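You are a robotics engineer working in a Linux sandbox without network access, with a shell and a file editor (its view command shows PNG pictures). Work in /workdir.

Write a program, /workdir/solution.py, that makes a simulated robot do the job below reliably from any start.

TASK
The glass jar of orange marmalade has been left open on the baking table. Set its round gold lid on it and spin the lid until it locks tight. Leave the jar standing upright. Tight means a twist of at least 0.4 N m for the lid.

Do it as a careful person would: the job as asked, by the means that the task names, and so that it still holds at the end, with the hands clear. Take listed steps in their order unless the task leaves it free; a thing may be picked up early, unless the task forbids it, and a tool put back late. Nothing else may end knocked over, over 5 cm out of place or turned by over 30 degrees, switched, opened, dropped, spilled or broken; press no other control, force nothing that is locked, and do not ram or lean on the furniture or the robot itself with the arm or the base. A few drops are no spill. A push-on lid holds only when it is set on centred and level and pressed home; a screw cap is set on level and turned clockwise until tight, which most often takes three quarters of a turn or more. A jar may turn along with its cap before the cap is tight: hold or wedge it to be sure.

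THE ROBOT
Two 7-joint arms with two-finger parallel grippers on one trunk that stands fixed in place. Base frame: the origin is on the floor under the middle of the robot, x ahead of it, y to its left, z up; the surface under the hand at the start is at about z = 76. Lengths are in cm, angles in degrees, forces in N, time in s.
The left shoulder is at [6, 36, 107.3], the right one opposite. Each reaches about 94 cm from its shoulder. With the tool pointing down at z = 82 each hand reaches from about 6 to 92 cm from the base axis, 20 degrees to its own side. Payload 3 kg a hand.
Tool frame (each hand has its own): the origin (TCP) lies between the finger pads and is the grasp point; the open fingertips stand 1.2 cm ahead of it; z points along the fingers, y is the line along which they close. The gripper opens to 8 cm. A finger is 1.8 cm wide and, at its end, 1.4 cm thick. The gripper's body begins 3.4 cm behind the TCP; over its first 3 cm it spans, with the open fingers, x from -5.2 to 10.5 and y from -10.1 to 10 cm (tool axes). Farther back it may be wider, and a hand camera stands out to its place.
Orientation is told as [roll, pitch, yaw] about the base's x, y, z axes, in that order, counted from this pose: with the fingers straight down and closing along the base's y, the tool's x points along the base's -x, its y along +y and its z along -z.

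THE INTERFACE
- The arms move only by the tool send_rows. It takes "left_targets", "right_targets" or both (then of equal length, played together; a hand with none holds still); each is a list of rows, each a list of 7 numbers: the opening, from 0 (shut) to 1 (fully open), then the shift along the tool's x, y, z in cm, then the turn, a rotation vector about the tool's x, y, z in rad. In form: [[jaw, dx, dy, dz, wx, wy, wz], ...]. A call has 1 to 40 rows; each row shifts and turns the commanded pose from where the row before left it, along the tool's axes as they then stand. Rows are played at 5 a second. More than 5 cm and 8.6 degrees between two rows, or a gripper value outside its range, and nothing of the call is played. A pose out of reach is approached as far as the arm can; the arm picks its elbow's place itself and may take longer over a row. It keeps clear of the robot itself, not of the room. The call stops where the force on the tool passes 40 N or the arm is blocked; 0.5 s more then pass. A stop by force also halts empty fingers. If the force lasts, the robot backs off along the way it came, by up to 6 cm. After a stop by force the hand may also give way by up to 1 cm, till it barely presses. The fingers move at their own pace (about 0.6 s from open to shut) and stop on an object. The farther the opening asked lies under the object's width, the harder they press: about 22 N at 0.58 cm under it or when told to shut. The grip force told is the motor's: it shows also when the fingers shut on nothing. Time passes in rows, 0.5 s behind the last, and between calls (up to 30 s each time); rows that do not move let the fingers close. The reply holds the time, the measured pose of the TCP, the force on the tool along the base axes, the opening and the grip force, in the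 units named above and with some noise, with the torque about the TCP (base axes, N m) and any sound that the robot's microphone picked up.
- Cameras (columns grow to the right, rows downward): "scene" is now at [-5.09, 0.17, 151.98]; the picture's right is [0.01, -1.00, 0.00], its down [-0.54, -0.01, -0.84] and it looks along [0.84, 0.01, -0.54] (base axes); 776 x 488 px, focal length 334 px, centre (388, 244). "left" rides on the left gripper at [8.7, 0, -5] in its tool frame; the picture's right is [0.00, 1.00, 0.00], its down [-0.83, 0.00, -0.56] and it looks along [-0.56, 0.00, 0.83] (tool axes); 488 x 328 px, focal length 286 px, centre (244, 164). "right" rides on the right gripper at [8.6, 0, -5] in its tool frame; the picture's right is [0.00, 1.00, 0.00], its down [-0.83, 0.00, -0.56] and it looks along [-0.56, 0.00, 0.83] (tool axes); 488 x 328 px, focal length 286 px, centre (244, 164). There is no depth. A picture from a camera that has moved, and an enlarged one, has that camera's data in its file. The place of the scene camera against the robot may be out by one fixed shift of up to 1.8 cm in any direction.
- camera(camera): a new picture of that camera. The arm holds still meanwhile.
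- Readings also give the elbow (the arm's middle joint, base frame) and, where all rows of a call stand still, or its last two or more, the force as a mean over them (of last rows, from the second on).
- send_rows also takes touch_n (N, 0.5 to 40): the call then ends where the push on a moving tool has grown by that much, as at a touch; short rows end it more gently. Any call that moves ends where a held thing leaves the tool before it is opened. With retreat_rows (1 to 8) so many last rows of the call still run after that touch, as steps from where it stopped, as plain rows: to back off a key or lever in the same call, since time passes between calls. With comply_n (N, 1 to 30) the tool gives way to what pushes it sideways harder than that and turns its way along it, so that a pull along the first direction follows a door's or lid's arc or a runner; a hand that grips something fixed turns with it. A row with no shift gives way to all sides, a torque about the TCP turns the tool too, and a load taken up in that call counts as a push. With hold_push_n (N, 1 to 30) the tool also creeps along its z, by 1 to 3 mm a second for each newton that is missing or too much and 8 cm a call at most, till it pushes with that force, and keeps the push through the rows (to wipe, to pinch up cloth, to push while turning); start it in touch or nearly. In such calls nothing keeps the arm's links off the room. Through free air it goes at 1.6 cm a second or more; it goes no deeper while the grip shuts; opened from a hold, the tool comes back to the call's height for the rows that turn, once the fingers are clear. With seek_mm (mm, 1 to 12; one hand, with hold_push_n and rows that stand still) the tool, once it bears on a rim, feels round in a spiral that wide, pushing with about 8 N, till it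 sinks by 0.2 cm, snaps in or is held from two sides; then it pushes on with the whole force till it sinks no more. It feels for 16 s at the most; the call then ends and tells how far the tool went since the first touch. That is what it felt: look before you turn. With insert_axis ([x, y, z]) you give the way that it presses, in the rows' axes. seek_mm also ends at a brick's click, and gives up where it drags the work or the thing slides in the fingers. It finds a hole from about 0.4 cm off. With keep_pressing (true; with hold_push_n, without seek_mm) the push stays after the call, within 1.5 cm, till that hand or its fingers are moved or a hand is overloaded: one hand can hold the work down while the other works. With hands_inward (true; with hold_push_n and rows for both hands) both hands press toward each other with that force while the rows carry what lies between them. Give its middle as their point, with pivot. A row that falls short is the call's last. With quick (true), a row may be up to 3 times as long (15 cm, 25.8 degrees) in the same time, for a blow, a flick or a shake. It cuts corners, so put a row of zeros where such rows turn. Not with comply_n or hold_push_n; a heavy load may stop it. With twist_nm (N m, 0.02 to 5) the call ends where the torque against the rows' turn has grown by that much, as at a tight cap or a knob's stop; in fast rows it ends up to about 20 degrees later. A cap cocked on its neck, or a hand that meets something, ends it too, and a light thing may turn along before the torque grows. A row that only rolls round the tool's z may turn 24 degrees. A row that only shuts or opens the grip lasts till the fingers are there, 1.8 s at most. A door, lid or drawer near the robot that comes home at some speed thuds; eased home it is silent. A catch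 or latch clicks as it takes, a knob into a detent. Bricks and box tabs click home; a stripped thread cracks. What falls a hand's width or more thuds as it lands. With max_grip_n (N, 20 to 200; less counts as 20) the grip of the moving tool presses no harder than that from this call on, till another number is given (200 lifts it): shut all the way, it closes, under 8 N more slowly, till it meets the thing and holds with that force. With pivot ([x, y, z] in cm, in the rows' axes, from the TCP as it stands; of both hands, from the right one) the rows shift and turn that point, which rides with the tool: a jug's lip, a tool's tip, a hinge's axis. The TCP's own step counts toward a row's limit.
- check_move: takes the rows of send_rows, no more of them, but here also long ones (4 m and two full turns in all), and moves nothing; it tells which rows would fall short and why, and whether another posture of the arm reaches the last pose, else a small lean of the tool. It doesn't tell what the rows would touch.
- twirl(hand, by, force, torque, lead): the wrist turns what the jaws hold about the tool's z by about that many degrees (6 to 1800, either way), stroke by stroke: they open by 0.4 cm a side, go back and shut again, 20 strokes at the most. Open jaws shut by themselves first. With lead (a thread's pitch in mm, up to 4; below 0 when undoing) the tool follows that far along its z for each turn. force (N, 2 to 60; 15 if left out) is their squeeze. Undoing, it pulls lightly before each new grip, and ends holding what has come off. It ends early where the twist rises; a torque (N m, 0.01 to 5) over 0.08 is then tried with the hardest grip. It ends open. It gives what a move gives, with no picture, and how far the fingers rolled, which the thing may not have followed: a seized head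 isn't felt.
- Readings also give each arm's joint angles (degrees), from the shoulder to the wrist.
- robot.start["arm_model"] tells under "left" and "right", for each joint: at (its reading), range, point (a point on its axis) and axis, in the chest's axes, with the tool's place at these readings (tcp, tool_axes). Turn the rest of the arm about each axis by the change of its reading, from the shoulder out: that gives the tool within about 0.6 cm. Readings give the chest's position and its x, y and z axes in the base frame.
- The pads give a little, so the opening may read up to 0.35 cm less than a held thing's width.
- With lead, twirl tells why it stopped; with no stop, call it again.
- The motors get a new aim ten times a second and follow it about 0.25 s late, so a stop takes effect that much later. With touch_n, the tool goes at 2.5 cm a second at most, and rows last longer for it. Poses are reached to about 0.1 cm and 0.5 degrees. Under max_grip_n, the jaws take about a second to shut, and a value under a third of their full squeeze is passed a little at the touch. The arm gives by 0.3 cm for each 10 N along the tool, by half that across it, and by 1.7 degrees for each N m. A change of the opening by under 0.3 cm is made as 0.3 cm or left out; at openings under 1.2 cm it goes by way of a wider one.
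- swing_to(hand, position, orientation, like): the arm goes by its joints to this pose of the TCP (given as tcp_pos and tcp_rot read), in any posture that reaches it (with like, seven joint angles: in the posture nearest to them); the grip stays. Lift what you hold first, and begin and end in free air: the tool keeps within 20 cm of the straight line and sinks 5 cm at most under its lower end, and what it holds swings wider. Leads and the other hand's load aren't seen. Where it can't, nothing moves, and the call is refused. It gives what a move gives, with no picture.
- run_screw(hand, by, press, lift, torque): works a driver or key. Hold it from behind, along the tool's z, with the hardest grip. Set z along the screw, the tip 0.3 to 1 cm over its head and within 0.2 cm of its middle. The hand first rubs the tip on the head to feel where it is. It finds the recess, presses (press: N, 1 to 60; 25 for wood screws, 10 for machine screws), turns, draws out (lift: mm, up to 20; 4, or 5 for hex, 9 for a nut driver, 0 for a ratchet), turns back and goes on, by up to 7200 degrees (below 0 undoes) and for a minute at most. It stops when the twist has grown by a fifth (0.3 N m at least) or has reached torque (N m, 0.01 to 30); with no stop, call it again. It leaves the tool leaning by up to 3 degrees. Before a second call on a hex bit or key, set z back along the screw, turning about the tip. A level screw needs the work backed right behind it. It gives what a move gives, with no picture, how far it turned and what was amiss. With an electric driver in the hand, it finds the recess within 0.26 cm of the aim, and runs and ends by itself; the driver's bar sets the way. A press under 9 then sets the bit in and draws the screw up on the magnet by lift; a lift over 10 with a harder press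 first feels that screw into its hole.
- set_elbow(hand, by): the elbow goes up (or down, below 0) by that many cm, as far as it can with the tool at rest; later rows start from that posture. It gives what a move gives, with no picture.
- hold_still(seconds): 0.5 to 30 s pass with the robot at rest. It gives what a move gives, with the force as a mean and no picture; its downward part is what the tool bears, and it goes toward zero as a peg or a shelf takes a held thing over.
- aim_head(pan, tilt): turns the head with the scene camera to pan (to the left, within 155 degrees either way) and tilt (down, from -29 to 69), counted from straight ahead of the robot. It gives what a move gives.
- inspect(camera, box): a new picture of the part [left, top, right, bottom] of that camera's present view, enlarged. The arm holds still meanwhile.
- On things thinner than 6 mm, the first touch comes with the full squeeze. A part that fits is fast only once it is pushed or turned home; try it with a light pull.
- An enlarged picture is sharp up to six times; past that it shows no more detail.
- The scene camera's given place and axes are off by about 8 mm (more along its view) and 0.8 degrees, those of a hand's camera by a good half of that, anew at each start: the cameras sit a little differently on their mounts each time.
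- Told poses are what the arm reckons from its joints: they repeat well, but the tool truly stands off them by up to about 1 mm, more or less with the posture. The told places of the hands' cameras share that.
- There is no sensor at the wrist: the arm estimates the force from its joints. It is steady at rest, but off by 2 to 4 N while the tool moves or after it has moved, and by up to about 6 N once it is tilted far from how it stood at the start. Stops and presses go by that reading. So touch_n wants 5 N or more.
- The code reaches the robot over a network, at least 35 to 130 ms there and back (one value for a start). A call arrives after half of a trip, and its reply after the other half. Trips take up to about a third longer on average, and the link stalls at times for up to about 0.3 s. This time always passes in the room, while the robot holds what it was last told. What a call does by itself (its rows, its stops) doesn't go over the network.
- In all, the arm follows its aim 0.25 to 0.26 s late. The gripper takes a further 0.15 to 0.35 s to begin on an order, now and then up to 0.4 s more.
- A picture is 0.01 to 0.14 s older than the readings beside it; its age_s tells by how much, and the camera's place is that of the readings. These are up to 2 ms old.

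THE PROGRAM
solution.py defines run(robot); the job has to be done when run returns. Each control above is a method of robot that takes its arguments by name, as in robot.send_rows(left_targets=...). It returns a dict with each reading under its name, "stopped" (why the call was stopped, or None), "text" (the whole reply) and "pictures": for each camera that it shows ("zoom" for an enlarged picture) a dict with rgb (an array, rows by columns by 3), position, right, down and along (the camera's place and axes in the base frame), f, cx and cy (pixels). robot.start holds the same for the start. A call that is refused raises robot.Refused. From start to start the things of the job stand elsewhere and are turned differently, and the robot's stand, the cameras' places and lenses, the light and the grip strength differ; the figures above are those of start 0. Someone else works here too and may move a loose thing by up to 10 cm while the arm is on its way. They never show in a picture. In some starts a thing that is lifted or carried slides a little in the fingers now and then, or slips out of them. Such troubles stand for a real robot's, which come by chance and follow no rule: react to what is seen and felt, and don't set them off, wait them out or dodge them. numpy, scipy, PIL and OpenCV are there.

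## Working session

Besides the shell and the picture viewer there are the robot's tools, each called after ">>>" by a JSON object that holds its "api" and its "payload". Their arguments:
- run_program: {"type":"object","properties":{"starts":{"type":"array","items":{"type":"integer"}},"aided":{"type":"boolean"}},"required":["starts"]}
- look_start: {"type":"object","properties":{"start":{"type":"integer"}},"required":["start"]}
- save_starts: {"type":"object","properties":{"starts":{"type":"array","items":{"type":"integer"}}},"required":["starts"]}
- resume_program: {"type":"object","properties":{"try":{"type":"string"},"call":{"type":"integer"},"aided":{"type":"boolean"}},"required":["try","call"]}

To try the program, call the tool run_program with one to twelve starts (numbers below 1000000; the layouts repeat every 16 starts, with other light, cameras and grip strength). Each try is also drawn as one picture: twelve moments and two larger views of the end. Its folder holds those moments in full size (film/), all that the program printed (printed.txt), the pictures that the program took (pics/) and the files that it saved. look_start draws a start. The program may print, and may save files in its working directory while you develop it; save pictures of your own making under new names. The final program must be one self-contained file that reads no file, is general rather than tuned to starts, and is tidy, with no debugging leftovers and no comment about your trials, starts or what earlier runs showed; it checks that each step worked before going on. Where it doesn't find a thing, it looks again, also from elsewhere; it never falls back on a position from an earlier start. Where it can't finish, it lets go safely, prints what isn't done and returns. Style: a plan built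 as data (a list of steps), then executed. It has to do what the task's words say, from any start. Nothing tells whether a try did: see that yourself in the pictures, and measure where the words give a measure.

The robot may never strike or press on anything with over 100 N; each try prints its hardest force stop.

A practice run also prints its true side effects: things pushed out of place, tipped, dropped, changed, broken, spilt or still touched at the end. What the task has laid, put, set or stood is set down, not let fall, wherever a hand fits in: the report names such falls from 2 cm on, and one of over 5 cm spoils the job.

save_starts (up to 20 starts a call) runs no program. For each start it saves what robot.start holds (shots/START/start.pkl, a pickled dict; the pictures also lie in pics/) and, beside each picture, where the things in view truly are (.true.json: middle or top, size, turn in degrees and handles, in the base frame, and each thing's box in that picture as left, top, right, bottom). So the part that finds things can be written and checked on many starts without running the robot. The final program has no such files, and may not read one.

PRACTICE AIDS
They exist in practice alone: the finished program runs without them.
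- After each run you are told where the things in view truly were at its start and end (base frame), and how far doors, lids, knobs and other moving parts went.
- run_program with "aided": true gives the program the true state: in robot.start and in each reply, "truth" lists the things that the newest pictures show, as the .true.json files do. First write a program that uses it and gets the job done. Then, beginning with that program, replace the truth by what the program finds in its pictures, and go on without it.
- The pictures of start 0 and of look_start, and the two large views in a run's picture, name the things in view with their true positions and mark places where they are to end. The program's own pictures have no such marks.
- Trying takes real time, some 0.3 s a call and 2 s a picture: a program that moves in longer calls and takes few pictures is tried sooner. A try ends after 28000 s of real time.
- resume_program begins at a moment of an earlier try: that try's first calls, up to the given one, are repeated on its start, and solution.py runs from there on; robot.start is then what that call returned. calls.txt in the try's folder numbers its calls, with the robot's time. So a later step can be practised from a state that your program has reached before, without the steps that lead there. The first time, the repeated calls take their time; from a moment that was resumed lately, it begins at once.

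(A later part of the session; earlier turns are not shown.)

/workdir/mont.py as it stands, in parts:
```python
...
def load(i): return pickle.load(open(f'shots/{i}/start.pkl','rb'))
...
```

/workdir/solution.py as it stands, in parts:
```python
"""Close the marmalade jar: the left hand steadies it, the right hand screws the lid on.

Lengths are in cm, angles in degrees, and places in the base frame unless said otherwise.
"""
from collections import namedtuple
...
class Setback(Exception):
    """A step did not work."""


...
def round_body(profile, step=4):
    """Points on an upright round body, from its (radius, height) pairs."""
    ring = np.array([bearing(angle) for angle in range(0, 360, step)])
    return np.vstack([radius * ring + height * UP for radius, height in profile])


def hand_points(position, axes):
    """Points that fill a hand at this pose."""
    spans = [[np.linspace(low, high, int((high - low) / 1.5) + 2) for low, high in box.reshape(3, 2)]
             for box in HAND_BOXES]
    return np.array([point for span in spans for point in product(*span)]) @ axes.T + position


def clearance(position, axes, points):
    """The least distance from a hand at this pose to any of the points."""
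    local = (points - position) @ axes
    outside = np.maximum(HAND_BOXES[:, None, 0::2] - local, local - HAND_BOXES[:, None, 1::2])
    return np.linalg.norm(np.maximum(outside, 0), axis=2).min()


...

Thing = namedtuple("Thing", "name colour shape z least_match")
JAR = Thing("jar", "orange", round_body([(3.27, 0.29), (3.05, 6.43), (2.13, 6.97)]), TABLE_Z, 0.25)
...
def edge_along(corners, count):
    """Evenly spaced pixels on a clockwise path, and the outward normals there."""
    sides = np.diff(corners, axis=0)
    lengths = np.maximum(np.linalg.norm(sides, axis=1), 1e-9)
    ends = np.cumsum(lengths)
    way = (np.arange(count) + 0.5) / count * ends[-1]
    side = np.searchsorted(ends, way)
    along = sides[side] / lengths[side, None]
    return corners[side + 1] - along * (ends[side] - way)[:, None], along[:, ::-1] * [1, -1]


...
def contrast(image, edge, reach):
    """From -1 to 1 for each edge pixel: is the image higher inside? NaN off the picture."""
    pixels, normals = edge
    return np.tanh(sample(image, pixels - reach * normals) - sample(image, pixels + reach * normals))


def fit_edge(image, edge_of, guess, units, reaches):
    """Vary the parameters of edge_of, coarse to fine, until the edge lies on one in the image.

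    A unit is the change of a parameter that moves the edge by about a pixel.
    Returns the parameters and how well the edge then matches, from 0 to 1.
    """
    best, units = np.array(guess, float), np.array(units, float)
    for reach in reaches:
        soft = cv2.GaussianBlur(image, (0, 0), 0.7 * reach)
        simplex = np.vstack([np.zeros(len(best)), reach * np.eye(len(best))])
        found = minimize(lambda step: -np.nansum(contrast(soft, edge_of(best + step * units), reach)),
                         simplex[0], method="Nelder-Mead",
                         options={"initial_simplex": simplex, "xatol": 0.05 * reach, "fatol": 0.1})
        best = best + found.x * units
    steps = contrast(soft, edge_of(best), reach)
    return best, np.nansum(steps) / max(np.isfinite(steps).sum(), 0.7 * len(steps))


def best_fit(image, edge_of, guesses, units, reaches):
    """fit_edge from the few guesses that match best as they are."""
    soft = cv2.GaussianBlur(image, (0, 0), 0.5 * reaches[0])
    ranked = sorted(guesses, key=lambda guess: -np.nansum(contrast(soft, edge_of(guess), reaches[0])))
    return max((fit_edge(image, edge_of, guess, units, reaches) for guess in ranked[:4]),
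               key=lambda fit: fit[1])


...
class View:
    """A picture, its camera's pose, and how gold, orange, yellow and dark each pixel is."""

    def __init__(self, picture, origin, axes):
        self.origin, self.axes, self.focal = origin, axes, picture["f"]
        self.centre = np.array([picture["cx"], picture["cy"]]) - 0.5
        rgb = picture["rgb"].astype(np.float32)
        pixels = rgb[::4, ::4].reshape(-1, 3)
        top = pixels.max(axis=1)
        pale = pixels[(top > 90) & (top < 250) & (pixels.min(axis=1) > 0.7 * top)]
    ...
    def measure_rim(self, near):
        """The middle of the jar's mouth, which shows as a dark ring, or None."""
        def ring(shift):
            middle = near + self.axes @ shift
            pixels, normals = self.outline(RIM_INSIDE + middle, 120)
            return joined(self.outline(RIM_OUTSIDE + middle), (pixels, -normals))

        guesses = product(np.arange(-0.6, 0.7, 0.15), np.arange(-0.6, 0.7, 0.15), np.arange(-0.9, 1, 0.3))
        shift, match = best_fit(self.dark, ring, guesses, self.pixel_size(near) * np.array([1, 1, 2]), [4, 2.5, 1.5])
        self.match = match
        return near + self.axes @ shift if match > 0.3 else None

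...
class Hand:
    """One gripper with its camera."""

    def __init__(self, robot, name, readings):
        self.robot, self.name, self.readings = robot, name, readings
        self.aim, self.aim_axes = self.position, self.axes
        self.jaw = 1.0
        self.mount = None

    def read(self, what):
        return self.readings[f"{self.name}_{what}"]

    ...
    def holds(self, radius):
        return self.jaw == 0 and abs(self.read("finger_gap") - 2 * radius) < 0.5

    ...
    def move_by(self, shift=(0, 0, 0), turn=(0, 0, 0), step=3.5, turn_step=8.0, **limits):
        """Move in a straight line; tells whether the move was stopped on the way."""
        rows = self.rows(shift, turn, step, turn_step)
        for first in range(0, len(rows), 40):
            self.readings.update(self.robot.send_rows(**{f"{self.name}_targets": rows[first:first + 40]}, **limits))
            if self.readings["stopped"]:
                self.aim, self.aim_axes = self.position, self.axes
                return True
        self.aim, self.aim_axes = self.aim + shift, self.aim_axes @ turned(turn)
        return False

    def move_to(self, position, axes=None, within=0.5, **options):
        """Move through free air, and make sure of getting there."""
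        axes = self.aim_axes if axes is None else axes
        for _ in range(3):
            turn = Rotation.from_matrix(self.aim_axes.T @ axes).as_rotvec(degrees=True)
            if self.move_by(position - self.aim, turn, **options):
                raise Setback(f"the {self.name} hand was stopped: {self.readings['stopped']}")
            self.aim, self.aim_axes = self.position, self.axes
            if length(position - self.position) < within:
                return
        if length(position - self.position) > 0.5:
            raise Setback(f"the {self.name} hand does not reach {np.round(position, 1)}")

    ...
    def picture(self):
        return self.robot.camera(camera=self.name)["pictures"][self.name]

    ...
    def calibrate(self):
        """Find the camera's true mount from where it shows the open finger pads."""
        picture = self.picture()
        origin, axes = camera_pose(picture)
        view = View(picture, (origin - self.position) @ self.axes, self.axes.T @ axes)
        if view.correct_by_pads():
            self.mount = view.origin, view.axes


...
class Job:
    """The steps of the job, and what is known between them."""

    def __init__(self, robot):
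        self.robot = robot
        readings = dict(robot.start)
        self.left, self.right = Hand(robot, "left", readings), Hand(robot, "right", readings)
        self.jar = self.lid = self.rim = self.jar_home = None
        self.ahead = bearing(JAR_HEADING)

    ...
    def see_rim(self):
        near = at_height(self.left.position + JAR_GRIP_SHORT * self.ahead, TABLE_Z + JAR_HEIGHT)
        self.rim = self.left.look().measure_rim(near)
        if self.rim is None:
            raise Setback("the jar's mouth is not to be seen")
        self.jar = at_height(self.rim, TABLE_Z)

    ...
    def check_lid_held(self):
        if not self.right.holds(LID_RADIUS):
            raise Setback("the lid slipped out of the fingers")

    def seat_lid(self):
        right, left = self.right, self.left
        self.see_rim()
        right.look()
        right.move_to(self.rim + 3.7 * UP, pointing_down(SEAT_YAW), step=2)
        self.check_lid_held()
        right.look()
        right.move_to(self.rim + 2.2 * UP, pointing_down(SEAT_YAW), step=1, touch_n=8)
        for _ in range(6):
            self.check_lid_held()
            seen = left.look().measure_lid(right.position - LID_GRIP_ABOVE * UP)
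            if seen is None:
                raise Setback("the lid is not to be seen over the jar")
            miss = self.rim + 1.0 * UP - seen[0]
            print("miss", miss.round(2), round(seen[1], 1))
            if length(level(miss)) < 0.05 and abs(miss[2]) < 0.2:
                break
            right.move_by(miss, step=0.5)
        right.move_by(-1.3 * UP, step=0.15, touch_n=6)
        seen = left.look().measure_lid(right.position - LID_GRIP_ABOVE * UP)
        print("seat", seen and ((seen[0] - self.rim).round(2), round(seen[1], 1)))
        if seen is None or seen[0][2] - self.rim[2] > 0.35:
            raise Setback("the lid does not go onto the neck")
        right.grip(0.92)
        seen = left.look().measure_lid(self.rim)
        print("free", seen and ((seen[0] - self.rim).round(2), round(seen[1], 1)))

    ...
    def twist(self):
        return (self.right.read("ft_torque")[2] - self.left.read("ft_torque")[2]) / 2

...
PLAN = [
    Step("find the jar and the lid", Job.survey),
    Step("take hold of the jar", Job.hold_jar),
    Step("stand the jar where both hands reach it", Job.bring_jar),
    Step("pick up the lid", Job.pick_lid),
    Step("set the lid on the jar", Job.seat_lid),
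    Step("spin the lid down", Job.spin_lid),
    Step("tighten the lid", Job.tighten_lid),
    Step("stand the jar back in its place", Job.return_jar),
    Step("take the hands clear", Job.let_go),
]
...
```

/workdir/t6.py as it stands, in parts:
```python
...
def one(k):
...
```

```bash
cd /workdir && cat > prog.py <<'E'
"""Close the marmalade jar: the left hand steadies it, the right hand screws the lid on.

Lengths are in cm, angles in degrees, and places in the base frame unless said otherwise.
"""
from collections import namedtuple
from contextlib import suppress
from itertools import cycle, islice, product

import cv2
import numpy as np
from scipy.ndimage import map_coordinates
from scipy.optimize import minimize
from scipy.spatial.transform import Rotation

UP = np.array([0.0, 0.0, 1.0])
FINGERS_DOWN = np.diag([-1.0, 1.0, -1.0])

# The things.
TABLE_Z = 76.0
JAR_RADIUS, JAR_HEIGHT = 3.6, 10.3
LID_RADIUS, LID_HEIGHT = 3.05, 1.4
THREAD_DEPTH = 0.3

# The robot. The hand's boxes (least and most x, y, z) and the edge of an open pad are in the tool frame.
RIGHT_SHOULDER = np.array([6.0, -36.0, 107.3])
FULL_REACH, EASY_REACH, HAND_LENGTH = 79.6, 76.0, 17.0
HAND_BOXES = np.array([
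    [-1.9, 1.9, -10.4, 10.6, -11.5, -3.4],
    [-5.3, -2.7, -1.7, 1.7, -8.2, -4.3],
    [3.0, 11.1, -1.3, 1.3, -9.8, -4.7],
    [-4.5, 4.5, -4.5, 4.5, -26.0, -9.5],
    [-1.1, 1.1, 4.0, 6.7, -3.4, 1.2],
    [-1.1, 1.1, -6.7, -4.0, -3.4, 1.2],
])
PAD_EDGE = np.array([
    [0.82, 4.98, -0.5], [0.79, 4.98, 1.08], [0.79, 3.94, 1.08], [0.52, 3.9, 1.11],
    [0.33, 3.93, 0.99], [-0.02, 3.87, 1.07], [-0.57, 3.92, 0.99], [-0.88, 4.01, 0.64],
    [-0.79, 4.12, 0.36], [-0.82, 4.0, 0.13], [-0.8, 3.96, -0.5],
])

# How the job is done.
TRAVEL_Z = TABLE_Z + 29
LOOKOUTS = [((54, 24), (54, -16)), ((46, 30), (46, -8)), ((62, 14), (62, -24))]
TWO_HAND_AREA = [np.array([x, y, TABLE_Z]) for x in range(62, 71, 2) for y in range(-10, 20)]
JAR_HEADINGS = (-65, -95, -40)
JAR_GRIP_Z, JAR_GRIP_SHORT = TABLE_Z + 5.6, 0.7
LID_GRIP_ABOVE, LID_CARRY_ABOVE = 0.8, 3.7
LEVEL_TILT, MOST_TILT = 3.5, 14.0
HALF_STROKE, MOST_STROKES = 50.0, 6
TIGHT_NM, FIRM_NM = 0.5, 0.9
TOUCH_N, SEAT_N = 10, 6
OPEN, LOOSE, SHUT = 1.0, 0.92, 0.0
MOST_SETBACKS = 8


class Setback(Exception):
    """A step did not work."""


def expect(condition, otherwise):
    if not condition:
        raise Setback(otherwise)


# ---------------------------------------------------------------- geometry

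def length(vector):
    return float(np.linalg.norm(vector))


def at_height(point, z):
    return np.array([point[0], point[1], z], float)


def level(vector):
    return at_height(vector, 0.0)


def bearing(angle):
    return np.array([np.cos(np.radians(angle)), np.sin(np.radians(angle)), 0.0])


def turned(rotation_vector):
    return Rotation.from_rotvec(rotation_vector, degrees=True).as_matrix()


def pointing_down(yaw, lean=0):
    """Tool axes with the fingers down and the hand leaning to its camera's side."""
    return turned(UP * yaw) @ FINGERS_DOWN @ turned([0, -lean, 0])


def pointing_level(heading):
    """Tool axes with the fingers level and the camera on top."""
    ahead = bearing(heading)
    return np.column_stack([UP, np.cross(ahead, UP), ahead])


def round_body(profile, step=4):
    """Points on an upright round body, from its (radius, height) pairs."""
    ring = np.array([bearing(angle) for angle in range(0, 360, step)])
    return np.vstack([radius * ring + height * UP for radius, height in profile])


def hand_points(position, axes):
    """Points that fill a hand at this pose."""
    spans = [[np.linspace(low, high, int((high - low) / 1.5) + 2) for low, high in box.reshape(3, 2)]
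             for box in HAND_BOXES]
    return np.array([point for span in spans for point in product(*span)]) @ axes.T + position


def clearance(position, axes, points):
    """The least distance from a hand at this pose to any of the points."""
    local = (points - position) @ axes
    outside = np.maximum(HAND_BOXES[:, None, 0::2] - local, local - HAND_BOXES[:, None, 1::2])
    return np.linalg.norm(np.maximum(outside, 0), axis=2).min(initial=np.inf)


def right_reaches(position, axes, reach=FULL_REACH):
    return length(level(position - HAND_LENGTH * axes[:, 2] - RIGHT_SHOULDER)) < reach


def jar_grip(jar, heading):
    """The pose of the hand that holds the jar from the side."""
    return at_height(jar - JAR_GRIP_SHORT * bearing(heading), JAR_GRIP_Z), pointing_level(heading)


def lid_grip(lid, axes):
    """Where a hand with these axes has the lid between its fingertips, and these off the table."""
    return lid - LID_GRIP_ABOVE * axes[:, 2] + length(level(axes[:, 2])) * UP


def lid_lookout(lid, axes):
    """Where a hand with these axes sees the lid aslant, so that its top does not glare."""
    return at_height(lid + 6 * axes[:, 0], TABLE_Z + 21)


# ---------------------------------------------------------------- vision

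Thing = namedtuple("Thing", "name colour shape z least_match")
Sighting = namedtuple("Sighting", "middle tilt")
JAR = Thing("jar", "orange", round_body([(3.27, 0.29), (3.05, 6.43), (2.13, 6.97)]), TABLE_Z, 0.25)
LID = Thing("lid", "gold", round_body([(2.97, -0.66), (2.92, 0.45), (2.87, 0.6), (2.75, 0.69)]),
            TABLE_Z + LID_HEIGHT / 2, 0.5)
RIM_OUTSIDE, RIM_INSIDE = round_body([(2.72, 0)]), round_body([(2.48, 0)])
JAR_BODY = round_body([(JAR_RADIUS, z) for z in np.linspace(0, JAR_HEIGHT, 11)], 15)
SEARCH_GRID = np.array(list(product(np.arange(40, 92, 0.8), np.arange(-36, 48, 0.8), [0])))


def ramp(values, start, end):
    return np.clip((values - start) / (end - start), 0, 1)


def sample(image, pixels):
    return map_coordinates(image, [pixels[:, 1], pixels[:, 0]], order=1, cval=np.nan)


def edge_along(corners, count):
    """Evenly spaced pixels on a clockwise path, and the outward normals there."""
    sides = np.diff(corners, axis=0)
    lengths = np.maximum(np.linalg.norm(sides, axis=1), 1e-9)
    ends = np.cumsum(lengths)
    way = (np.arange(count) + 0.5) / count * ends[-1]
    side = np.searchsorted(ends, way)
    along = sides[side] / lengths[side, None]
    return corners[side + 1] - along * (ends[side] - way)[:, None], along[:, ::-1] * [1, -1]


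def joined(*edges):
    return [np.vstack(part) for part in zip(*edges)]


def contrast(image, edge, reach):
    """From -1 to 1 for each edge pixel: is the image higher inside? NaN off the picture."""
    pixels, normals = edge
    return np.tanh(sample(image, pixels - reach * normals) - sample(image, pixels + reach * normals))


def fit_edge(image, edge_of, guess, units, reaches):
    """Vary the parameters of edge_of, coarse to fine, until the edge lies on one in the image.

    A unit is the change of a parameter that moves the edge by about a pixel.
    Returns the parameters and how well the edge then matches, from 0 to 1.
    """
    best, units = np.array(guess, float), np.array(units, float)
    for reach in reaches:
        soft = cv2.GaussianBlur(image, (0, 0), 0.7 * reach)
        simplex = np.vstack([np.zeros(len(best)), reach * np.eye(len(best))])
        found = minimize(lambda step: -np.nansum(contrast(soft, edge_of(best + step * units), reach)),
                         simplex[0], method="Nelder-Mead",
                         options={"initial_simplex": simplex, "xatol": 0.05 * reach, "fatol": 0.1})
        best = best + found.x * units
    steps = contrast(soft, edge_of(best), reach)
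    return best, np.nansum(steps) / max(np.isfinite(steps).sum(), 0.7 * len(steps))


def best_of(fits):
    """The best of some (parameters, match) pairs."""
    return max(fits, key=lambda fit: fit[1], default=(None, 0.0))


def best_fit(image, edge_of, guesses, units, reaches):
    """fit_edge from the few guesses that match best as they are."""
    soft = cv2.GaussianBlur(image, (0, 0), 0.5 * reaches[0])
    ranked = sorted(guesses, key=lambda guess: -np.nansum(contrast(soft, edge_of(guess), reaches[0])))
    return best_of(fit_edge(image, edge_of, guess, units, reaches) for guess in ranked[:4])


def locate(thing, views):
    """Where the thing stands on the table, or None if no view shows it."""
    place, match = best_of(fit for view in views for fit in view.candidates(thing))
    return at_height(place, thing.z) if match > thing.least_match else None


class View:
    """A picture, its camera's pose, and how gold, orange, yellow and dark each pixel is."""

    def __init__(self, picture, origin, axes):
        self.origin, self.axes, self.focal = origin, axes, picture["f"]
        self.centre = np.array([picture["cx"], picture["cy"]]) - 0.5
        rgb = picture["rgb"].astype(np.float32)
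        pixels = rgb[::4, ::4].reshape(-1, 3)
        top = pixels.max(axis=1)
        pale = pixels[(top > 90) & (top < 250) & (pixels.min(axis=1) > 0.7 * top)]
        white = np.median(pale, axis=0) if len(pale) > 50 else np.full(3, 150, np.float32)
        red, green, blue = np.moveaxis(rgb / white + 0.025, 2, 0)
        saturation = (red - blue) / red
        hue = (green - blue) / np.maximum(red - blue, 0.01)
        self.gold = 2 * ramp(saturation, 0.12, 0.6) * ramp(hue, 0.4, 0.58)
        self.orange = 2 * ramp(saturation, 0.25, 0.65) * ramp(hue, 0.55, 0.42)
        self.yellow = 8 * (green - blue - 0.3 * (red - blue))
        self.dark = -1.7 * np.log(rgb.mean(axis=2) + 12)

    def project(self, points):
        local = (points - self.origin) @ self.axes
        return self.centre + self.focal * local[:, :2] / np.maximum(local[:, 2:], 0.3)

    def outline(self, points, count=160):
        hull = cv2.convexHull(self.project(points).astype(np.float32))[:, 0].astype(float)
        return edge_along(np.vstack([hull, hull[:1]]), count)

    def pixel_size(self, point):
        return max((point - self.origin) @ self.axes[:, 2], 3.0) / self.focal

    def candidates(self, thing):
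        """The few places on the table where the thing's outline fits best, with their matches."""
        image = getattr(self, thing.colour)
        places = SEARCH_GRID + thing.z * UP
        places = places[sample(cv2.blur(image, (15, 15)), self.project(places + thing.shape.mean(axis=0))) > 0.3]
        soft = cv2.GaussianBlur(image, (0, 0), 1.5)
        rough = np.array([np.nansum(contrast(soft, self.outline(thing.shape[::3] + place, 40),
                                             0.7 / self.pixel_size(place))) for place in places])
        fits = []
        while len(places) and len(fits) < 3:
            place = places[np.argmax(rough)]
            unit = self.pixel_size(place)
            fits.append(fit_edge(image, lambda xy: self.outline(thing.shape + at_height(xy, thing.z)),
                                 place[:2], [unit, unit], [max(0.6 / unit, 3), 3, 1.5]))
            elsewhere = np.linalg.norm(places - place, axis=1) > 2
            places, rough = places[elsewhere], rough[elsewhere]
        return fits

    def measure_rim(self, near):
        """The middle of the jar's mouth, which shows as a dark ring, or None.

        The glass shows fainter rings below the mouth, so the known height decides between like matches.
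        """
        def ring(shift):
            middle = near + self.axes @ shift
            pixels, normals = self.outline(RIM_INSIDE + middle, 120)
            return joined(self.outline(RIM_OUTSIDE + middle), (pixels, -normals))

        up, units = UP @ self.axes, self.pixel_size(near) * np.array([1, 1, 2])
        guesses = product(np.arange(-0.6, 0.7, 0.15), np.arange(-0.6, 0.7, 0.15), np.arange(-0.9, 1, 0.3))
        shift, _ = best_fit(self.dark, ring, guesses, units, [4, 2.5, 1.5])
        fits = [fit_edge(self.dark, ring, shift + rise * up, units, [1.5]) for rise in (0, 0.18)]
        shift, match = max(fits, key=lambda fit: fit[1] - 0.2 * abs(fit[0] @ up))
        return near + self.axes @ shift if match > 0.3 and length(shift) < 2 else None

    def measure_lid(self, near):
        """The middle and the tilt (a rotation vector) of a lid close to the camera, or None."""
        def edge(pose):
            tilt = turned(level(pose[3:])) if len(pose) > 3 else np.eye(3)
            return self.outline(LID.shape @ tilt.T + near + self.axes @ pose[:3])

        def fit_from(guess):
            shift, _ = fit_edge(self.gold, edge, guess, units[:3], [24, 12, 6])
            pose, rough_match = fit_edge(self.gold, edge, [*shift, 0, 0], units, [6, 4])
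            pose, fine_match = fit_edge(self.yellow, edge, pose, units, [3, 1.5, 1.5])
            return pose, (rough_match + fine_match) / 2

        units = self.pixel_size(near) * np.array([1, 1, 2, 25, 25])
        fits = map(fit_from, [(0, 0, 0), (0.5, 0, 0), (-0.5, 0, 0), (0, 0.5, 0), (0, -0.5, 0)])
        pose, match = best_of(fit for fit in fits if length(fit[0][:3]) < 2.5)
        return Sighting(near + self.axes @ pose[:3], level(pose[3:])) if match > 0.42 else None

    def correct_by_pads(self):
        """With the pose given in the tool frame: shift and roll it until the open pads match, if they do."""
        origin, axes = self.origin, self.axes

        def pads(error):
            self.origin, self.axes = origin + axes @ error[:3], axes @ turned(UP * error[3])
            return joined(edge_along(self.project(PAD_EDGE[::-1]), 70),
                          edge_along(self.project(PAD_EDGE * [1, -1, 1]), 70))

        across = np.arange(-1.2, 1.3, 0.24)
        guesses = product(across, across, np.arange(-2.8, 2.9, 0.4), [0])
        error, match = best_fit(self.dark, pads, map(np.array, guesses), [0.03, 0.03, 0.06, 0.35], [5, 2.5, 1.5])
        matched = match > 0.72
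        pads(error if matched else np.zeros(4))
        return matched


# ---------------------------------------------------------------- a hand

class Hand:
    """One gripper with its camera."""

    def __init__(self, robot, name, readings):
        self.robot, self.name, self.readings = robot, name, readings
        self.aim, self.aim_axes = self.position, self.axes
        self.jaw = OPEN
        self.mount, self.calibrated = None, False
        self.blocked_axes = []

    def read(self, what):
        return self.readings[f"{self.name}_{what}"]

    @property
    def position(self):
        return np.array(self.read("tcp_pos"), float)

    @property
    def axes(self):
        return Rotation.from_euler("xyz", self.read("tcp_rot"), degrees=True).as_matrix() @ FINGERS_DOWN

    @property
    def yaw(self):
        return np.degrees(np.arctan2(-self.axes[0, 1], self.axes[1, 1]))

    def yawed(self, yaw):
        """The hand's axes, turned about the vertical to this yaw."""
        return turned(UP * (yaw - self.yaw)) @ self.axes

    def holds(self, radius):
        return self.jaw == SHUT and abs(self.read("finger_gap") - 2 * radius) < 0.5

    def times_blocked(self, axes):
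        """How often the open hand has met something while it was turned about like this."""
        return sum(abs(axes[:, 1] @ blocked[:, 1]) > 0.93 for blocked in self.blocked_axes)

    def send(self, rows, **limits):
        self.readings.update(self.robot.send_rows(**{f"{self.name}_targets": rows}, **limits))

    def move_by(self, shift=(0, 0, 0), turn=(0, 0, 0), step=3.5, turn_step=8.0, **limits):
        """Shift along the base's axes and turn about the tool's; tells whether the move was stopped."""
        count = max(1, int(np.ceil(length(shift) / step)), int(np.ceil(length(turn) / turn_step)))
        row_shift, row_turn = self.aim_axes.T @ shift / count, np.array(turn, float) / count
        rows = [[self.jaw, *(turned(i * row_turn).T @ row_shift).tolist(), *np.radians(row_turn).tolist()]
                for i in range(count)]
        for first in range(0, count, 40):
            self.send(rows[first:first + 40], **limits)
            if self.readings["stopped"]:
                self.aim, self.aim_axes = self.position, self.axes
                return True
        self.aim, self.aim_axes = self.aim + shift, self.aim_axes @ turned(turn)
        return False

    def head_for(self, position, axes, **options):
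        """Move toward a pose as far as it goes; tells whether the move was stopped."""
        turn = Rotation.from_matrix(self.aim_axes.T @ axes).as_rotvec(degrees=True)
        stopped = self.move_by(position - self.aim, turn, **options)
        self.aim, self.aim_axes = self.position, self.axes
        return stopped

    def move_to(self, position, axes, within=0.5, **options):
        """Move through free air, and make sure of getting there."""
        for _ in range(3):
            if self.head_for(position, axes, **options):
                if self.jaw != SHUT:
                    self.blocked_axes.append(axes)
                raise Setback(f"the {self.name} hand was stopped ({self.readings['stopped']})")
            if length(position - self.position) < within:
                return
        expect(length(position - self.position) < 0.5, f"the {self.name} hand falls short")

    def rise_to(self, z, **options):
        if self.position[2] < z - 0.2:
            self.head_for(at_height(self.position, z), self.axes, **options)

    def lower_to(self, z, step):
        """Go down to this height, or until what the hand holds touches."""
        self.head_for(at_height(self.position, z), self.axes, step=step, touch_n=TOUCH_N)

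    def feel_in(self):
        """Press down lightly and feel round in a small spiral until what the hand holds sinks."""
        self.send([[self.jaw, 0, 0, 0, 0, 0, 0]] * 2, hold_push_n=8, seek_mm=4, insert_axis=(-UP @ self.axes).tolist())
        self.aim, self.aim_axes = self.position, self.axes

    def grip(self, jaw):
        if jaw != self.jaw:
            self.jaw = jaw
            self.move_by()

    def picture(self):
        return self.robot.camera(camera=self.name)["pictures"][self.name]

    def calibrate(self):
        """Find the camera's true mount from where it shows the open finger pads."""
        picture = self.picture()
        axes = np.column_stack([picture["right"], picture["down"], picture["along"]])
        view = View(picture, (picture["position"] - self.position) @ self.axes, self.axes.T @ axes)
        self.calibrated = view.correct_by_pads()
        self.mount = view.origin, view.axes

    def look(self):
        origin, axes = self.mount
        return View(self.picture(), self.position + self.axes @ origin, self.axes @ axes)

    def find_again(self, thing, place):
        """A fresh measure of the thing's place, which has to be about the old one."""
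        seen = locate(thing, [self.look()])
        expect(seen is not None and length(seen - place) < 2, f"the {thing.name} is not where it was")
        return seen


# ---------------------------------------------------------------- the job

class Job:
    """The steps of the job, and what is known between them."""

    def __init__(self, robot):
        readings = dict(robot.start)
        self.left, self.right = Hand(robot, "left", readings), Hand(robot, "right", readings)
        self.lookouts = cycle(LOOKOUTS)
        self.jar = self.jar_home = self.rim = None
        self.lid = self.lid_yaw = self.seated_z = None
        self.heading = JAR_HEADINGS[0]
        self.strokes, self.closed = 0, False

    @property
    def seat_yaw(self):
        """The yaw at which the right hand's camera is farthest from the left hand."""
        return self.heading + 180

    @property
    def carries_lid(self):
        return self.right.holds(LID_RADIUS) and self.seated_z is None

    def survey(self):
        """Look down from both hands, and from other places where that does not do."""
        hands, views = (self.left, self.right), []
        for places in islice(self.lookouts, len(LOOKOUTS)):
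            for hand, place in zip(hands, places):
                hand.move_to(at_height(place, TRAVEL_Z + 1), pointing_down(0))
            for hand in hands:
                if not hand.calibrated:
                    hand.calibrate()
                views.append(hand.look())
            jar, lid = locate(JAR, views), self.lid if self.closed else locate(LID, views)
            if jar is not None and lid is not None and all(hand.calibrated for hand in hands):
                break
        expect(jar is not None, "no jar is seen standing on the table")
        expect(lid is not None, "no lid is seen lying on the table")
        self.jar, self.lid = jar, lid

    # The jar, in the left hand.

    def hand_passes_lid(self, heading, start, end):
        """Whether the left hand keeps off the lid while its grip goes from one place to another."""
        return all(clearance(*jar_grip(place, heading), LID.shape + self.lid) > 1
                   for place in np.linspace(start, end, 10))

    def hold_jar(self):
        left = self.left
        headings = [heading for heading in JAR_HEADINGS
                    if self.hand_passes_lid(heading, self.jar - 13 * bearing(heading), self.jar)]
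        expect(headings, "the lid lies in the way")
        self.heading = min(headings, key=lambda heading: left.times_blocked(pointing_level(heading)))
        ahead, axes = bearing(self.heading), pointing_level(self.heading)
        left.move_to(at_height(self.jar - 14 * ahead, TRAVEL_Z), axes)
        for back, z in ((14, TABLE_Z + 17), (13, TABLE_Z + 7), (7, JAR_GRIP_Z)):
            left.move_to(at_height(self.jar - back * ahead, z), axes, touch_n=TOUCH_N)
            self.jar = left.find_again(JAR, self.jar)
        left.move_to(at_height(self.jar - 6 * ahead, JAR_GRIP_Z), axes, within=0.15)
        self.close_on_jar()
        if self.jar_home is None:
            self.jar_home = self.jar

    def close_on_jar(self):
        left = self.left
        for _ in range(3):
            left.grip(OPEN)
            left.move_to(*jar_grip(self.jar, self.heading), within=0.15, step=1, touch_n=TOUCH_N)
            left.grip(SHUT)
            self.see_rim()
            if length(jar_grip(self.jar, self.heading)[0] - left.position) < 0.3:
                return
        raise Setback("the jar is not in the middle of the grip")

    def see_rim(self):
        """Measure where the mouth of the held jar is."""
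        expect(self.left.holds(JAR_RADIUS), "the jar is not in the left hand")
        near = at_height(self.left.position + JAR_GRIP_SHORT * bearing(self.heading), TABLE_Z + JAR_HEIGHT)
        rim = self.see_lid(near).middle + THREAD_DEPTH * UP if self.closed else self.left.look().measure_rim(near)
        expect(rim is not None, "the jar's mouth is not to be seen")
        self.rim, self.jar = rim, at_height(rim, TABLE_Z)

    def carry_jar(self, place):
        """Take the jar to another place, just off the table."""
        left = self.left
        left.move_by(0.7 * UP, step=0.4)
        left.move_to(left.position + level(place - self.jar), pointing_level(self.heading), step=1.2, touch_n=TOUCH_N)
        left.lower_to(JAR_GRIP_Z, step=0.3)
        expect(left.holds(JAR_RADIUS), "the jar slipped out of the fingers")
        self.jar = place

    def bring_jar(self):
        """If need be, move the jar to where the right hand gets at both it and the lid."""
        def suits(spot):
            gaps = np.linalg.norm((np.linspace(self.jar, spot, 20) - self.lid)[:, :2], axis=1)
            return (right_reaches(spot, FINGERS_DOWN, EASY_REACH)
                    and gaps.min() > min(JAR_RADIUS + LID_RADIUS + 2, gaps[0] - 0.1)
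                    and self.hand_passes_lid(self.heading, self.jar, spot)
                    and self.lid_grip_axes(spot) is not None)

        if not suits(self.jar):
            spot = next(filter(suits, sorted(TWO_HAND_AREA, key=lambda spot: length(spot - self.jar))), None)
            expect(spot is not None, "there is no such place")
            self.carry_jar(spot)
            self.close_on_jar()

    def release_jar(self):
        left = self.left
        if left.jaw == SHUT and left.position[2] > JAR_GRIP_Z + 0.3:
            left.lower_to(JAR_GRIP_Z, step=0.3)
        left.grip(OPEN)
        if left.position[2] < TABLE_Z + JAR_HEIGHT:
            left.move_by(-6 * bearing(self.heading), step=1.5, touch_n=TOUCH_N)

    def leave_jar(self):
        """Stand the jar where it was found, and see that it stays upright on its own."""
        if length(self.jar - self.jar_home) > 1:
            self.carry_jar(self.jar_home)
        self.release_jar()
        self.jar = self.left.find_again(JAR, self.jar)

    # The lid, in the right hand.

    def lid_grip_axes(self, jar):
        """Axes with which the right hand goes down to the lid past the held jar, or None.

        The hand stays upright unless it has to lean to reach that far.
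        """
        def room(axes):
            return min(clearance(lid_grip(self.lid, axes) + rise * UP, axes, points) for rise in (0, 3, 7, 11))

        points = np.vstack([JAR_BODY + jar, hand_points(*jar_grip(jar, self.heading))])
        points = points[np.linalg.norm((points - self.lid)[:, :2], axis=1) < 15]
        yaws = sorted(range(-30, 176, 5), key=lambda yaw: abs(yaw - self.seat_yaw))
        for lean in (0, 20):
            choices = [axes for axes in (pointing_down(yaw, lean) for yaw in yaws)
                       if right_reaches(self.lid, axes) and right_reaches(lid_lookout(self.lid, axes), axes)
                       and room(axes) > 0.8]
            if choices:
                return max(choices, key=lambda axes: min(room(axes), 2) - 2 * self.right.times_blocked(axes))
        return None

    def pick_lid(self):
        right, axes = self.right, self.lid_grip_axes(self.jar)
        expect(axes is not None, "the right hand cannot get at it")
        right.move_to(lid_lookout(self.lid, axes), axes)
        self.lid = right.find_again(LID, self.lid)
        right.move_to(at_height(lid_grip(self.lid, axes), right.position[2]), axes)
        right.move_to(lid_grip(self.lid, axes) + 4.5 * UP, axes, touch_n=TOUCH_N)
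        self.lid, self.lid_yaw = right.find_again(LID, self.lid), right.yaw
        right.move_to(lid_grip(self.lid, axes) + 3 * UP, axes)
        right.move_to(lid_grip(self.lid, axes), axes, step=1, touch_n=TOUCH_N)
        right.grip(SHUT)
        expect(self.carries_lid, "the fingers missed it")
        right.rise_to(self.rim[2] + LID_CARRY_ABOVE, step=2)
        expect(self.carries_lid, "it slipped out of the fingers")

    def see_lid(self, near):
        seen = self.left.look().measure_lid(near)
        expect(seen is not None, "the lid is not to be seen over the jar")
        return seen

    def see_carried_lid(self):
        expect(self.carries_lid, "the lid slipped out of the fingers")
        return self.see_lid(self.right.position - LID_GRIP_ABOVE * UP)

    def on_neck(self, seen):
        """Whether the lid is centred, level and down over the jar's neck, rather than resting on its rim."""
        off = seen.middle - self.rim
        return off[2] < 0.3 and length(level(off)) < 0.6 and length(seen.tilt) < LEVEL_TILT

    def line_up_lid(self):
        """Bring the lid level and centred, just over the mouth, as the left hand's camera sees both."""
        right, gain = self.right, 1.0
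        for _ in range(7):
            seen = self.see_carried_lid()
            miss = self.rim + 1.0 * UP - seen.middle
            expect(length(seen.tilt) < MOST_TILT, "the lid hangs askew in the fingers")
            if length(seen.tilt) > LEVEL_TILT:
                right.move_to(right.position + max(miss[2], 0) * UP, turned(-seen.tilt) @ right.axes, turn_step=3)
            elif length(level(miss)) > 0.06 or abs(miss[2]) > 0.2:
                right.move_by(gain * miss, step=0.5)
                gain = 0.7
            else:
                return

    def seat_lid(self):
        right = self.right
        self.see_rim()
        right.move_to(self.rim + LID_CARRY_ABOVE * UP, right.yawed(self.seat_yaw), step=2)
        right.lower_to(self.rim[2] + 2.2, step=0.5)
        self.line_up_lid()
        right.move_by(-1.3 * UP, step=0.15, touch_n=SEAT_N)
        if not self.on_neck(self.see_carried_lid()):
            right.feel_in()
            expect(self.on_neck(self.see_carried_lid()), "it does not go over the neck")
        right.grip(LOOSE)
        seen = self.see_lid(self.rim)
        expect(self.on_neck(seen), "it does not stay level on the neck")
        self.seated_z = seen.middle[2]

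    def around_lid(self, turn, lid=None):
        """Loosen the fingers and take them round the lid on the jar, to this far from the seat yaw."""
        if lid is None:
            lid = self.rim - min(self.strokes / 3, 1) * THREAD_DEPTH * UP
        self.right.grip(LOOSE)
        self.right.move_to(lid + LID_GRIP_ABOVE * UP, pointing_down(self.seat_yaw + turn), within=0.15)

    def close_on_lid(self):
        self.right.grip(SHUT)
        expect(self.right.holds(LID_RADIUS), "the fingers missed the lid on the jar")

    def check_lid_drawn_down(self):
        seen = self.see_lid(self.rim - THREAD_DEPTH * UP)
        expect(self.on_neck(seen), "the lid sits cocked")
        expect(seen.middle[2] < self.seated_z - THREAD_DEPTH / 2, "the thread has not drawn the lid down")

    def spin_lid(self):
        """Turn the lid clockwise, stroke by stroke, until it resists."""
        for _ in range(MOST_STROKES):
            self.around_lid(HALF_STROKE)
            self.close_on_lid()
            self.strokes += 1
            if self.right.move_by(-THREAD_DEPTH / 3 * UP, 2 * HALF_STROKE * UP, turn_step=4, twist_nm=TIGHT_NM):
                break
        self.around_lid(0)
        self.check_lid_drawn_down()

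    def twist(self):
        """The torque between lid and jar, as both hands feel it."""
        return (self.right.read("ft_torque")[2] - self.left.read("ft_torque")[2]) / 2

    def tighten_lid(self):
        """Turn on in small steps until the twist is firm, or as far as the grips carry it."""
        right = self.right
        self.around_lid(HALF_STROKE / 2)
        idle, most = self.twist(), 0.0
        self.close_on_lid()
        for _ in range(13):
            right.move_by(turn=2 * UP, turn_step=1)
            most = max(most, self.twist() - idle)
            if most > FIRM_NM:
                break
        expect(most > TIGHT_NM, f"the twist stays at {most:.2f} N m")
        self.clear_right()
        self.check_lid_drawn_down()
        self.closed = True

    def take_lid_off(self):
        """If the lid is on the jar, undo it and lift it off."""
        right = self.right
        if self.carries_lid:
            return
        right.grip(OPEN)
        right.rise_to(self.rim[2] + LID_CARRY_ABOVE)
        seen = self.left.look().measure_lid(self.rim)
        if seen is not None:
            right.move_to(at_height(seen.middle, right.position[2]), pointing_down(self.seat_yaw))
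            right.lower_to(seen.middle[2] + LID_GRIP_ABOVE, step=1)
            for _ in range(min(self.strokes, MOST_STROKES)):
                self.around_lid(-HALF_STROKE, seen.middle)
                self.close_on_lid()
                right.move_by(turn=-2 * HALF_STROKE * UP, turn_step=4)
            self.around_lid(0, seen.middle)
            self.close_on_lid()
            right.move_to(right.position + LID_CARRY_ABOVE * UP, right.axes, step=0.5, touch_n=TOUCH_N)
        self.strokes, self.seated_z = 0, None

    # Ending.

    def clear_right(self):
        """Take the right hand away, after laying a carried lid back where it was."""
        right = self.right
        if self.carries_lid:
            right.rise_to(self.rim[2] + LID_CARRY_ABOVE, step=2)
            right.head_for(at_height(self.lid, right.position[2]), right.yawed(self.lid_yaw), step=2)
            right.lower_to(self.lid[2] + LID_GRIP_ABOVE, step=1)
        right.grip(OPEN)
        right.rise_to(TRAVEL_Z)
        right.head_for(at_height(LOOKOUTS[0][1], TRAVEL_Z), pointing_down(60))

    def let_go(self):
        self.clear_right()
        self.release_jar()
        self.left.rise_to(TRAVEL_Z)


# ---------------------------------------------------------------- the plan

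# Where a step fails, the steps of its remedy are done, and then it is tried again.
Step = namedtuple("Step", "goal action remedy")

LET_GO = Step("take the hands clear", Job.let_go, [])
TAKE_LID_OFF = Step("take the lid off again", Job.take_lid_off, [])
SURVEY = Step("find the jar and the lid", Job.survey, [])
HOLD_JAR = Step("take hold of the jar", Job.hold_jar, [LET_GO, SURVEY])
BRING_JAR = Step("stand the jar where both hands work", Job.bring_jar, [*HOLD_JAR.remedy, HOLD_JAR])
PICK_LID = Step("pick up the lid", Job.pick_lid, [*BRING_JAR.remedy, BRING_JAR])
SEAT_LID = Step("set the lid on the jar", Job.seat_lid, [TAKE_LID_OFF, *PICK_LID.remedy, PICK_LID])
SPIN_LID = Step("spin the lid down", Job.spin_lid, [*SEAT_LID.remedy, SEAT_LID])
TIGHTEN_LID = Step("tighten the lid", Job.tighten_lid, [SPIN_LID])
LEAVE_JAR = Step("leave the jar standing in its place", Job.leave_jar, [LET_GO, SURVEY, HOLD_JAR])

PLAN = [SURVEY, HOLD_JAR, BRING_JAR, PICK_LID, SEAT_LID, SPIN_LID, TIGHTEN_LID, LEAVE_JAR, LET_GO]


def run(robot):
    job, plan, remedies, setbacks = Job(robot), list(PLAN), [], 0
    while plan and setbacks < MOST_SETBACKS:
        steps = remedies or plan
        try:
            steps[0].action(job)
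            del steps[0]
        except (Setback, robot.Refused) as reason:
            print(f"Could not {steps[0].goal}: {reason}.")
            remedies = steps[0].remedy + remedies
            setbacks += 1
    if plan:
        with suppress(robot.Refused):
            job.let_go()
        print("Not done: " + "; ".join(step.goal for step in plan if step is not LET_GO) + ".")
    else:
        print("Done: the lid is tight and the jar stands upright.")
E
cat > dev.py <<'E'


# ---- development wrapper
import pickle as _p, contextlib as _c, traceback as _t, sys as _s
_run = run
class _Spy:
    def __init__(s, r):
        s.r = r; s.start = r.start; s.Refused = r.Refused; s.log = []; s.last = r.start; s.known = {}; s.note(r.start)
    def note(s, rep):
        seen = {it['name']: it for it in rep.get('truth') or [] if it['name'] in ('lid', 'jam jar')}
        s.known.update(seen); return seen
    def __getattr__(s, name):
        def call(**k):
            rep = getattr(s.r, name)(**k)
            f = _s._getframe(1); st = []
            while f: st.append(f.f_code.co_name); f = f.f_back
            where = '/'.join(n for n in st[::-1] if hasattr(Job, n) and n[0] != '_')
            if name == 'camera':
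                seen = s.note(rep); cam = k['camera']; job = _JOB[0]
                s.log.append(dict(tag=where, cam=cam, pic=rep['pictures'][cam], rep={a: b for a, b in s.last.items() if a not in ('pictures', 'truth', 'arm_model')}, truth=seen, known=dict(s.known), mount=getattr(job, cam).mount if cam != 'scene' else None, rim=job.rim))
                print('#', len(s.log) - 1, where, cam, [(a, v['centre'], v['yaw'], v['tilt']) for a, v in seen.items()])
            elif name == 'send_rows':
                s.last = rep; h = 'left' if 'left_targets' in k else 'right'
                odd = [l for l in rep['text'].split('\n') if ':' not in l or 'reach' in l or 'sound' in l or 'seek_mm' in k]
                print(f"t={rep['t']}", where, h, rep[h + '_tcp_pos'], rep[h + '_tcp_rot'], 'F', rep[h + '_wrist_force'], 'gap', rep[h + '_finger_gap'], rep[h + '_grip_force'], '!! %s' % odd if odd else '', 'STOP ' + rep['stopped'][:110] if rep['stopped'] else '')
            return rep
        return call
_JOB = []
_init = Job.__init__
def _spy_init(self, *a): _JOB[:] = [self]; _init(self, *a)
Job.__init__ = _spy_init
_ml = View.measure_lid
def _spy_ml(self, near):
    s = _ml(self, near); rim = _JOB[0].rim
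    print('lid', s and ((s.middle - rim).round(2), round(length(s.tilt), 1))); return s
View.measure_lid = _spy_ml
_tw = Job.twist
def _spy_tw(self):
    v = _tw(self); print('tw %.2f' % v); return v
Job.twist = _spy_tw
_FAULTS = {}
def run(robot):
    spy = _Spy(robot)
    with open('trace.txt', 'w') as f, _c.redirect_stdout(f):
        try:
            fault = _FAULTS.get(tuple(round(float(x)) for x in robot.start['left_tcp_pos']))
            if fault: print('Fault', fault); eval(fault)
            _run(spy)
        except Exception: print('ERR', _t.format_exc()[-600:].replace('\n', ' | '))
        finally: _p.dump(spy.log, open('log.pkl', 'wb'))
    print(''.join(l[:200].rstrip() + '\n' for l in open('trace.txt') if l.startswith(('Fault', 'ERR', 'Done', 'Not done', 'Could not'))))
E
cat > summ.py <<'E'
import sys,glob,re
for d in sorted(glob.glob(sys.argv[1]),key=lambda d:(d.split('_')[0],int(d.split('start')[1]))):
    t=open(d+'/trace.txt').read().replace('\n ',' ')
    o=[]
    for l in t.split('\n'):
        if l.startswith(('lid','tw','Could','Fault','Done','Not')): o.append(re.sub(r'\s+',' ',re.sub(r'array|[(),]|^lid|^tw','',l[:90])).replace('[ ','[').replace('0.','.').strip())
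    g=re.findall(r'pick_lid right.* gap (5\.\d+|6\.\d+) ([\d.]+)',t)
    snd=[l[l.index('!!'):][:90] for l in t.split('\n') if '!!' in l]
    print(d[5:],'grip',g[0][1] if g else None,re.findall(r't=([\d.]+)',t)[-1],' '.join(o),snd)
E
cat prog.py dev.py > solution.py; python -c "import solution"; python -m pyflakes prog.py; awk 'length>120' prog.py; wc -l prog.py
```

```text
748 prog.py
python3.13: No module named pyflakes
```

>>> {"api": "run_program", "payload": {"starts": [0,1,2,3,12], "aided": true}}

```text
start 0: the program ran to its end; ended at 123 s after 75 calls; force stops 0; side effects: none; picture: runs/017_start0/film.png
truly, at the start (base frame, cm): jam jar middle [61.0, -6.1, 81.1], turned 2.0 degrees; lid middle [73.0, -8.0, 76.7], turned -90.0 degrees; dough ball middle [95.0, 13.4, 77.4]; dough ball middle [96.2, 9.0, 77.3]; dough ball middle [91.4, -5.3, 77.3]; dough ball middle [96.1, 3.9, 77.4]; tray of dough balls middle [96.6, 2.5, 77.4], turned -87.0 degrees; dough ball middle [96.1, -0.5, 77.2]; dough ball middle [99.9, 13.3, 77.4]; dough ball middle [99.7, 9.4, 77.2]; dough ball middle [100.2, 5.3, 77.3]; dough ball middle [96.1, -5.6, 77.4]; dough ball middle [93.2, -10.6, 77.3]
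truly, at the end (base frame, cm): jam jar middle [60.9, -6.2, 81.1], turned 1.0 degrees; lid middle [60.9, -6.2, 85.9], turned -5.0 degrees
Done: the lid is tight and the jar stands upright.

start 1: the program ran to its end; ended at 147 s after 81 calls; force stops 0; side effects: none; picture: runs/017_start1/film.png
truly, at the start (base frame, cm): jam jar middle [79.1, 31.9, 81.1], turned 85.0 degrees
truly, at the end (base frame, cm): jam jar middle [79.2, 31.5, 81.1], turned 84.0 degrees; lid middle [79.2, 31.5, 85.9], turned -1.0 degrees; spare baking tray middle [102.5, 49.0, 77.4], turned -92.0 degrees
Done: the lid is tight and the jar stands upright.

start 2: the program ran to its end; ended at 117 s after 71 calls; force stops 0; side effects: none; picture: runs/017_start2/film.png
truly, at the start (base frame, cm): jam jar middle [72.9, -1.4, 81.1], turned 23.0 degrees; lid middle [78.0, -13.0, 76.7], turned -90.0 degrees
truly, at the end (base frame, cm): jam jar middle [72.9, -1.5, 81.1], turned 21.0 degrees; lid middle [72.9, -1.5, 85.9], turned -3.0 degrees; dough ball middle [96.4, -10.2, 77.3]; dough ball middle [101.1, -1.1, 77.4]
Done: the lid is tight and the jar stands upright.

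start 3: the program ran to its end; ended at 141 s after 87 calls; force stops 0; side effects: none; picture: runs/017_start3/film.png
truly, at the start (base frame, cm): jam jar middle [62.3, 24.4, 81.1], turned 16.0 degrees; lid middle [73.0, -3.0, 76.7], turned -90.0 degrees
truly, at the end (base frame, cm): jam jar middle [62.5, 24.5, 81.1], turned 9.0 degrees; lid middle [62.5, 24.5, 85.9], turned -7.0 degrees
Done: the lid is tight and the jar stands upright.

start 12: the program ran to its end; ended at 126 s after 76 calls; force stops 0; side effects: none; picture: runs/017_start12/film.png
truly, at the start (base frame, cm): jam jar middle [56.2, 13.5, 81.1], turned -142.0 degrees; lid middle [68.0, -8.0, 76.7], turned -90.0 degrees
truly, at the end (base frame, cm): jam jar middle [56.1, 13.4, 81.1], turned -143.0 degrees; lid middle [56.1, 13.4, 85.9], turned -2.0 degrees; dough ball middle [86.4, -5.3, 77.3]; dough ball middle [88.2, -10.6, 77.3]
Done: the lid is tight and the jar stands upright.
```

```bash
cd /workdir && python summ.py 'runs/017_*' | cut -c1-600; python - <<'E'
import re
s=open('prog.py').read()
s=s.replace('''        seen = self.see_lid(self.rim - THREAD_DEPTH * UP)
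        expect(self.on_neck(seen), "the lid sits cocked")
        expect(seen.middle[2] < self.seated_z - THREAD_DEPTH / 2, "the thread has not drawn the lid down")
''','''        self.around_lid(0)
        seen = self.see_lid(self.rim - THREAD_DEPTH * UP)
        expect(length(seen.tilt) < LEVEL_TILT, "the lid sits cocked")
        expect(seen.middle[2] < self.seated_z - THREAD_DEPTH / 2, "the thread has not drawn the lid down")
        self.rim, self.jar = at_height(seen.middle, self.rim[2]), at_height(seen.middle, TABLE_Z)
''')
s=s.replace('''                break
        self.around_lid(0)
        self.check_lid_drawn_down()
''','''                break
        self.check_lid_drawn_down()
''')
s=s.replace('''        self.clear_right()
        self.check_lid_drawn_down()
''','''        self.check_lid_drawn_down()
''')
s=s.replace('''on its own."""
''','''on its own."""
        self.clear_right()
''')
open('prog.py','w').write(s)
E
python - <<'E'
import pickle,glob
for i in range(16):
    try: s=pickle.load(open(f'/workdir/shots/{i}/start.pkl','rb'))
    except Exception as e: print(i,e); continue
    L=[pickle.load(open(d+'/log.pkl','rb')) for d in glob.glob(f'/workdir/runs/01[45]_start{i+16}')][0]
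    k=[e['known'] for e in L if len(e['known'])==2][0]
    print(i,s['left_tcp_pos'],k['jam jar']['centre'][:2],k['lid']['centre'][:2])
E
```

```text
017_start0 grip 21.7 122.5 [-.17 -.04 1.45] 1.4 [-. -.03 .98] 1.4 [-.02 .01 .02] 1.8 [-.02 .01 .01] 1.5 [-.04 -.11 -.26] 1.6 .10 .52 .61 .68 .68 .83 .82 .82 .83 .80 .94 .89 .91 .83 [-.05 -.1 -.25] 1.6 Done: the lid is tight and the jar stands upright. []
017_start1 grip 40.2 147.2 [-.2 .01 1.54] 1.5 [.01 -.02 1.07] 1.5 [-.02 . .04] 1.4 [-.03 .01 .03] 1.3 [-.02 .02 -.29] 1.5 .26 .60 .90 1.02 .89 .96 .95 1.07 1.27 [-.08 .01 -.27] 1.4 Done: the lid is tight and the jar stands upright. []
017_start2 grip 38.5 117.3 [-.05 .04 1.51] .7 [-.05 .01 1. ] 1.3 [.01 -. . ] 1.2 [.02 -.01 -. ] 1.2 [-. -.07 -.29] 1.1 .01 .51 .57 .63 .69 .74 .73 .74 .77 1.10 [-.03 -.1 -.29] 1.0 Done: the lid is tight and the jar stands upright. []
017_start3 grip 25.7 141.0 [-.01 .05 1.39] 1.5 [.03 -.05 1.04] 1.0 [-. . .02] 1.2 [.01 -.01 .02] .9 [.04 -.06 -.26] 1.0 .00 .39 .45 .73 .73 .70 .75 .79 .88 .89 .79 .85 .83 .91 [-. -.04 -.27] 1.2 Done: the lid is tight and the jar stands upright. []
017_start12 grip 20.9 125.6 [-.22 -.05 1.24] 1.2 [.01 -.04 1.04] 1.2 [. . .06] 2.1 [-. . .04] 1.4 [-.01 -.01 -.26] 1.2 .02 .50 .54 .62 .67 .72 .72 .69 .76 .72 .68 .66 .56 .40 [-.03 -.02 -.27] 1.6 Done: the lid is tight and the jar stands upright. []
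0 [63.38, 13.57, 99.96] [61.0, -6.1] [73.0, -8.0]
1 [45.8, 28.81, 110.09] [79.1, 31.9] [78.0, -8.0]
2 [59.2, 17.32, 103.97] [72.9, -1.4] [78.0, -13.0]
3 [45.41, 36.62, 104.9] [62.3, 24.4] [73.0, -3.0]
4 [47.58, 28.0, 104.76] [57.4, 15.3] [73.0, -8.0]
5 [56.16, 25.73, 107.14] [62.0, 11.0] [73.0, -13.0]
6 [47.92, 35.75, 103.54] [70.8, 23.6] [73.0, -13.0]
7 [57.96, 23.2, 100.26] [75.0, 10.3] [73.0, -3.0]
8 [50.52, 36.57, 99.38] [59.8, 26.6] [68.0, -8.0]
9 [60.9, 20.79, 99.77] [67.1, 4.3] [73.0, -8.0]
10 [54.18, 19.7, 101.29] [65.8, -1.8] [68.0, -13.0]
11 [57.11, 23.88, 104.31] [67.8, 1.0] [73.0, -8.0]
12 [48.51, 23.28, 105.59] [56.2, 13.5] [68.0, -8.0]
13 [66.75, 19.47, 99.96] [64.9, 1.1] [78.0, -8.0]
14 [62.2, 30.6, 101.71] [55.3, 10.6] [68.0, -8.0]
15 [55.76, 27.73, 108.47] [64.7, 6.8] [78.0, -8.0]
```

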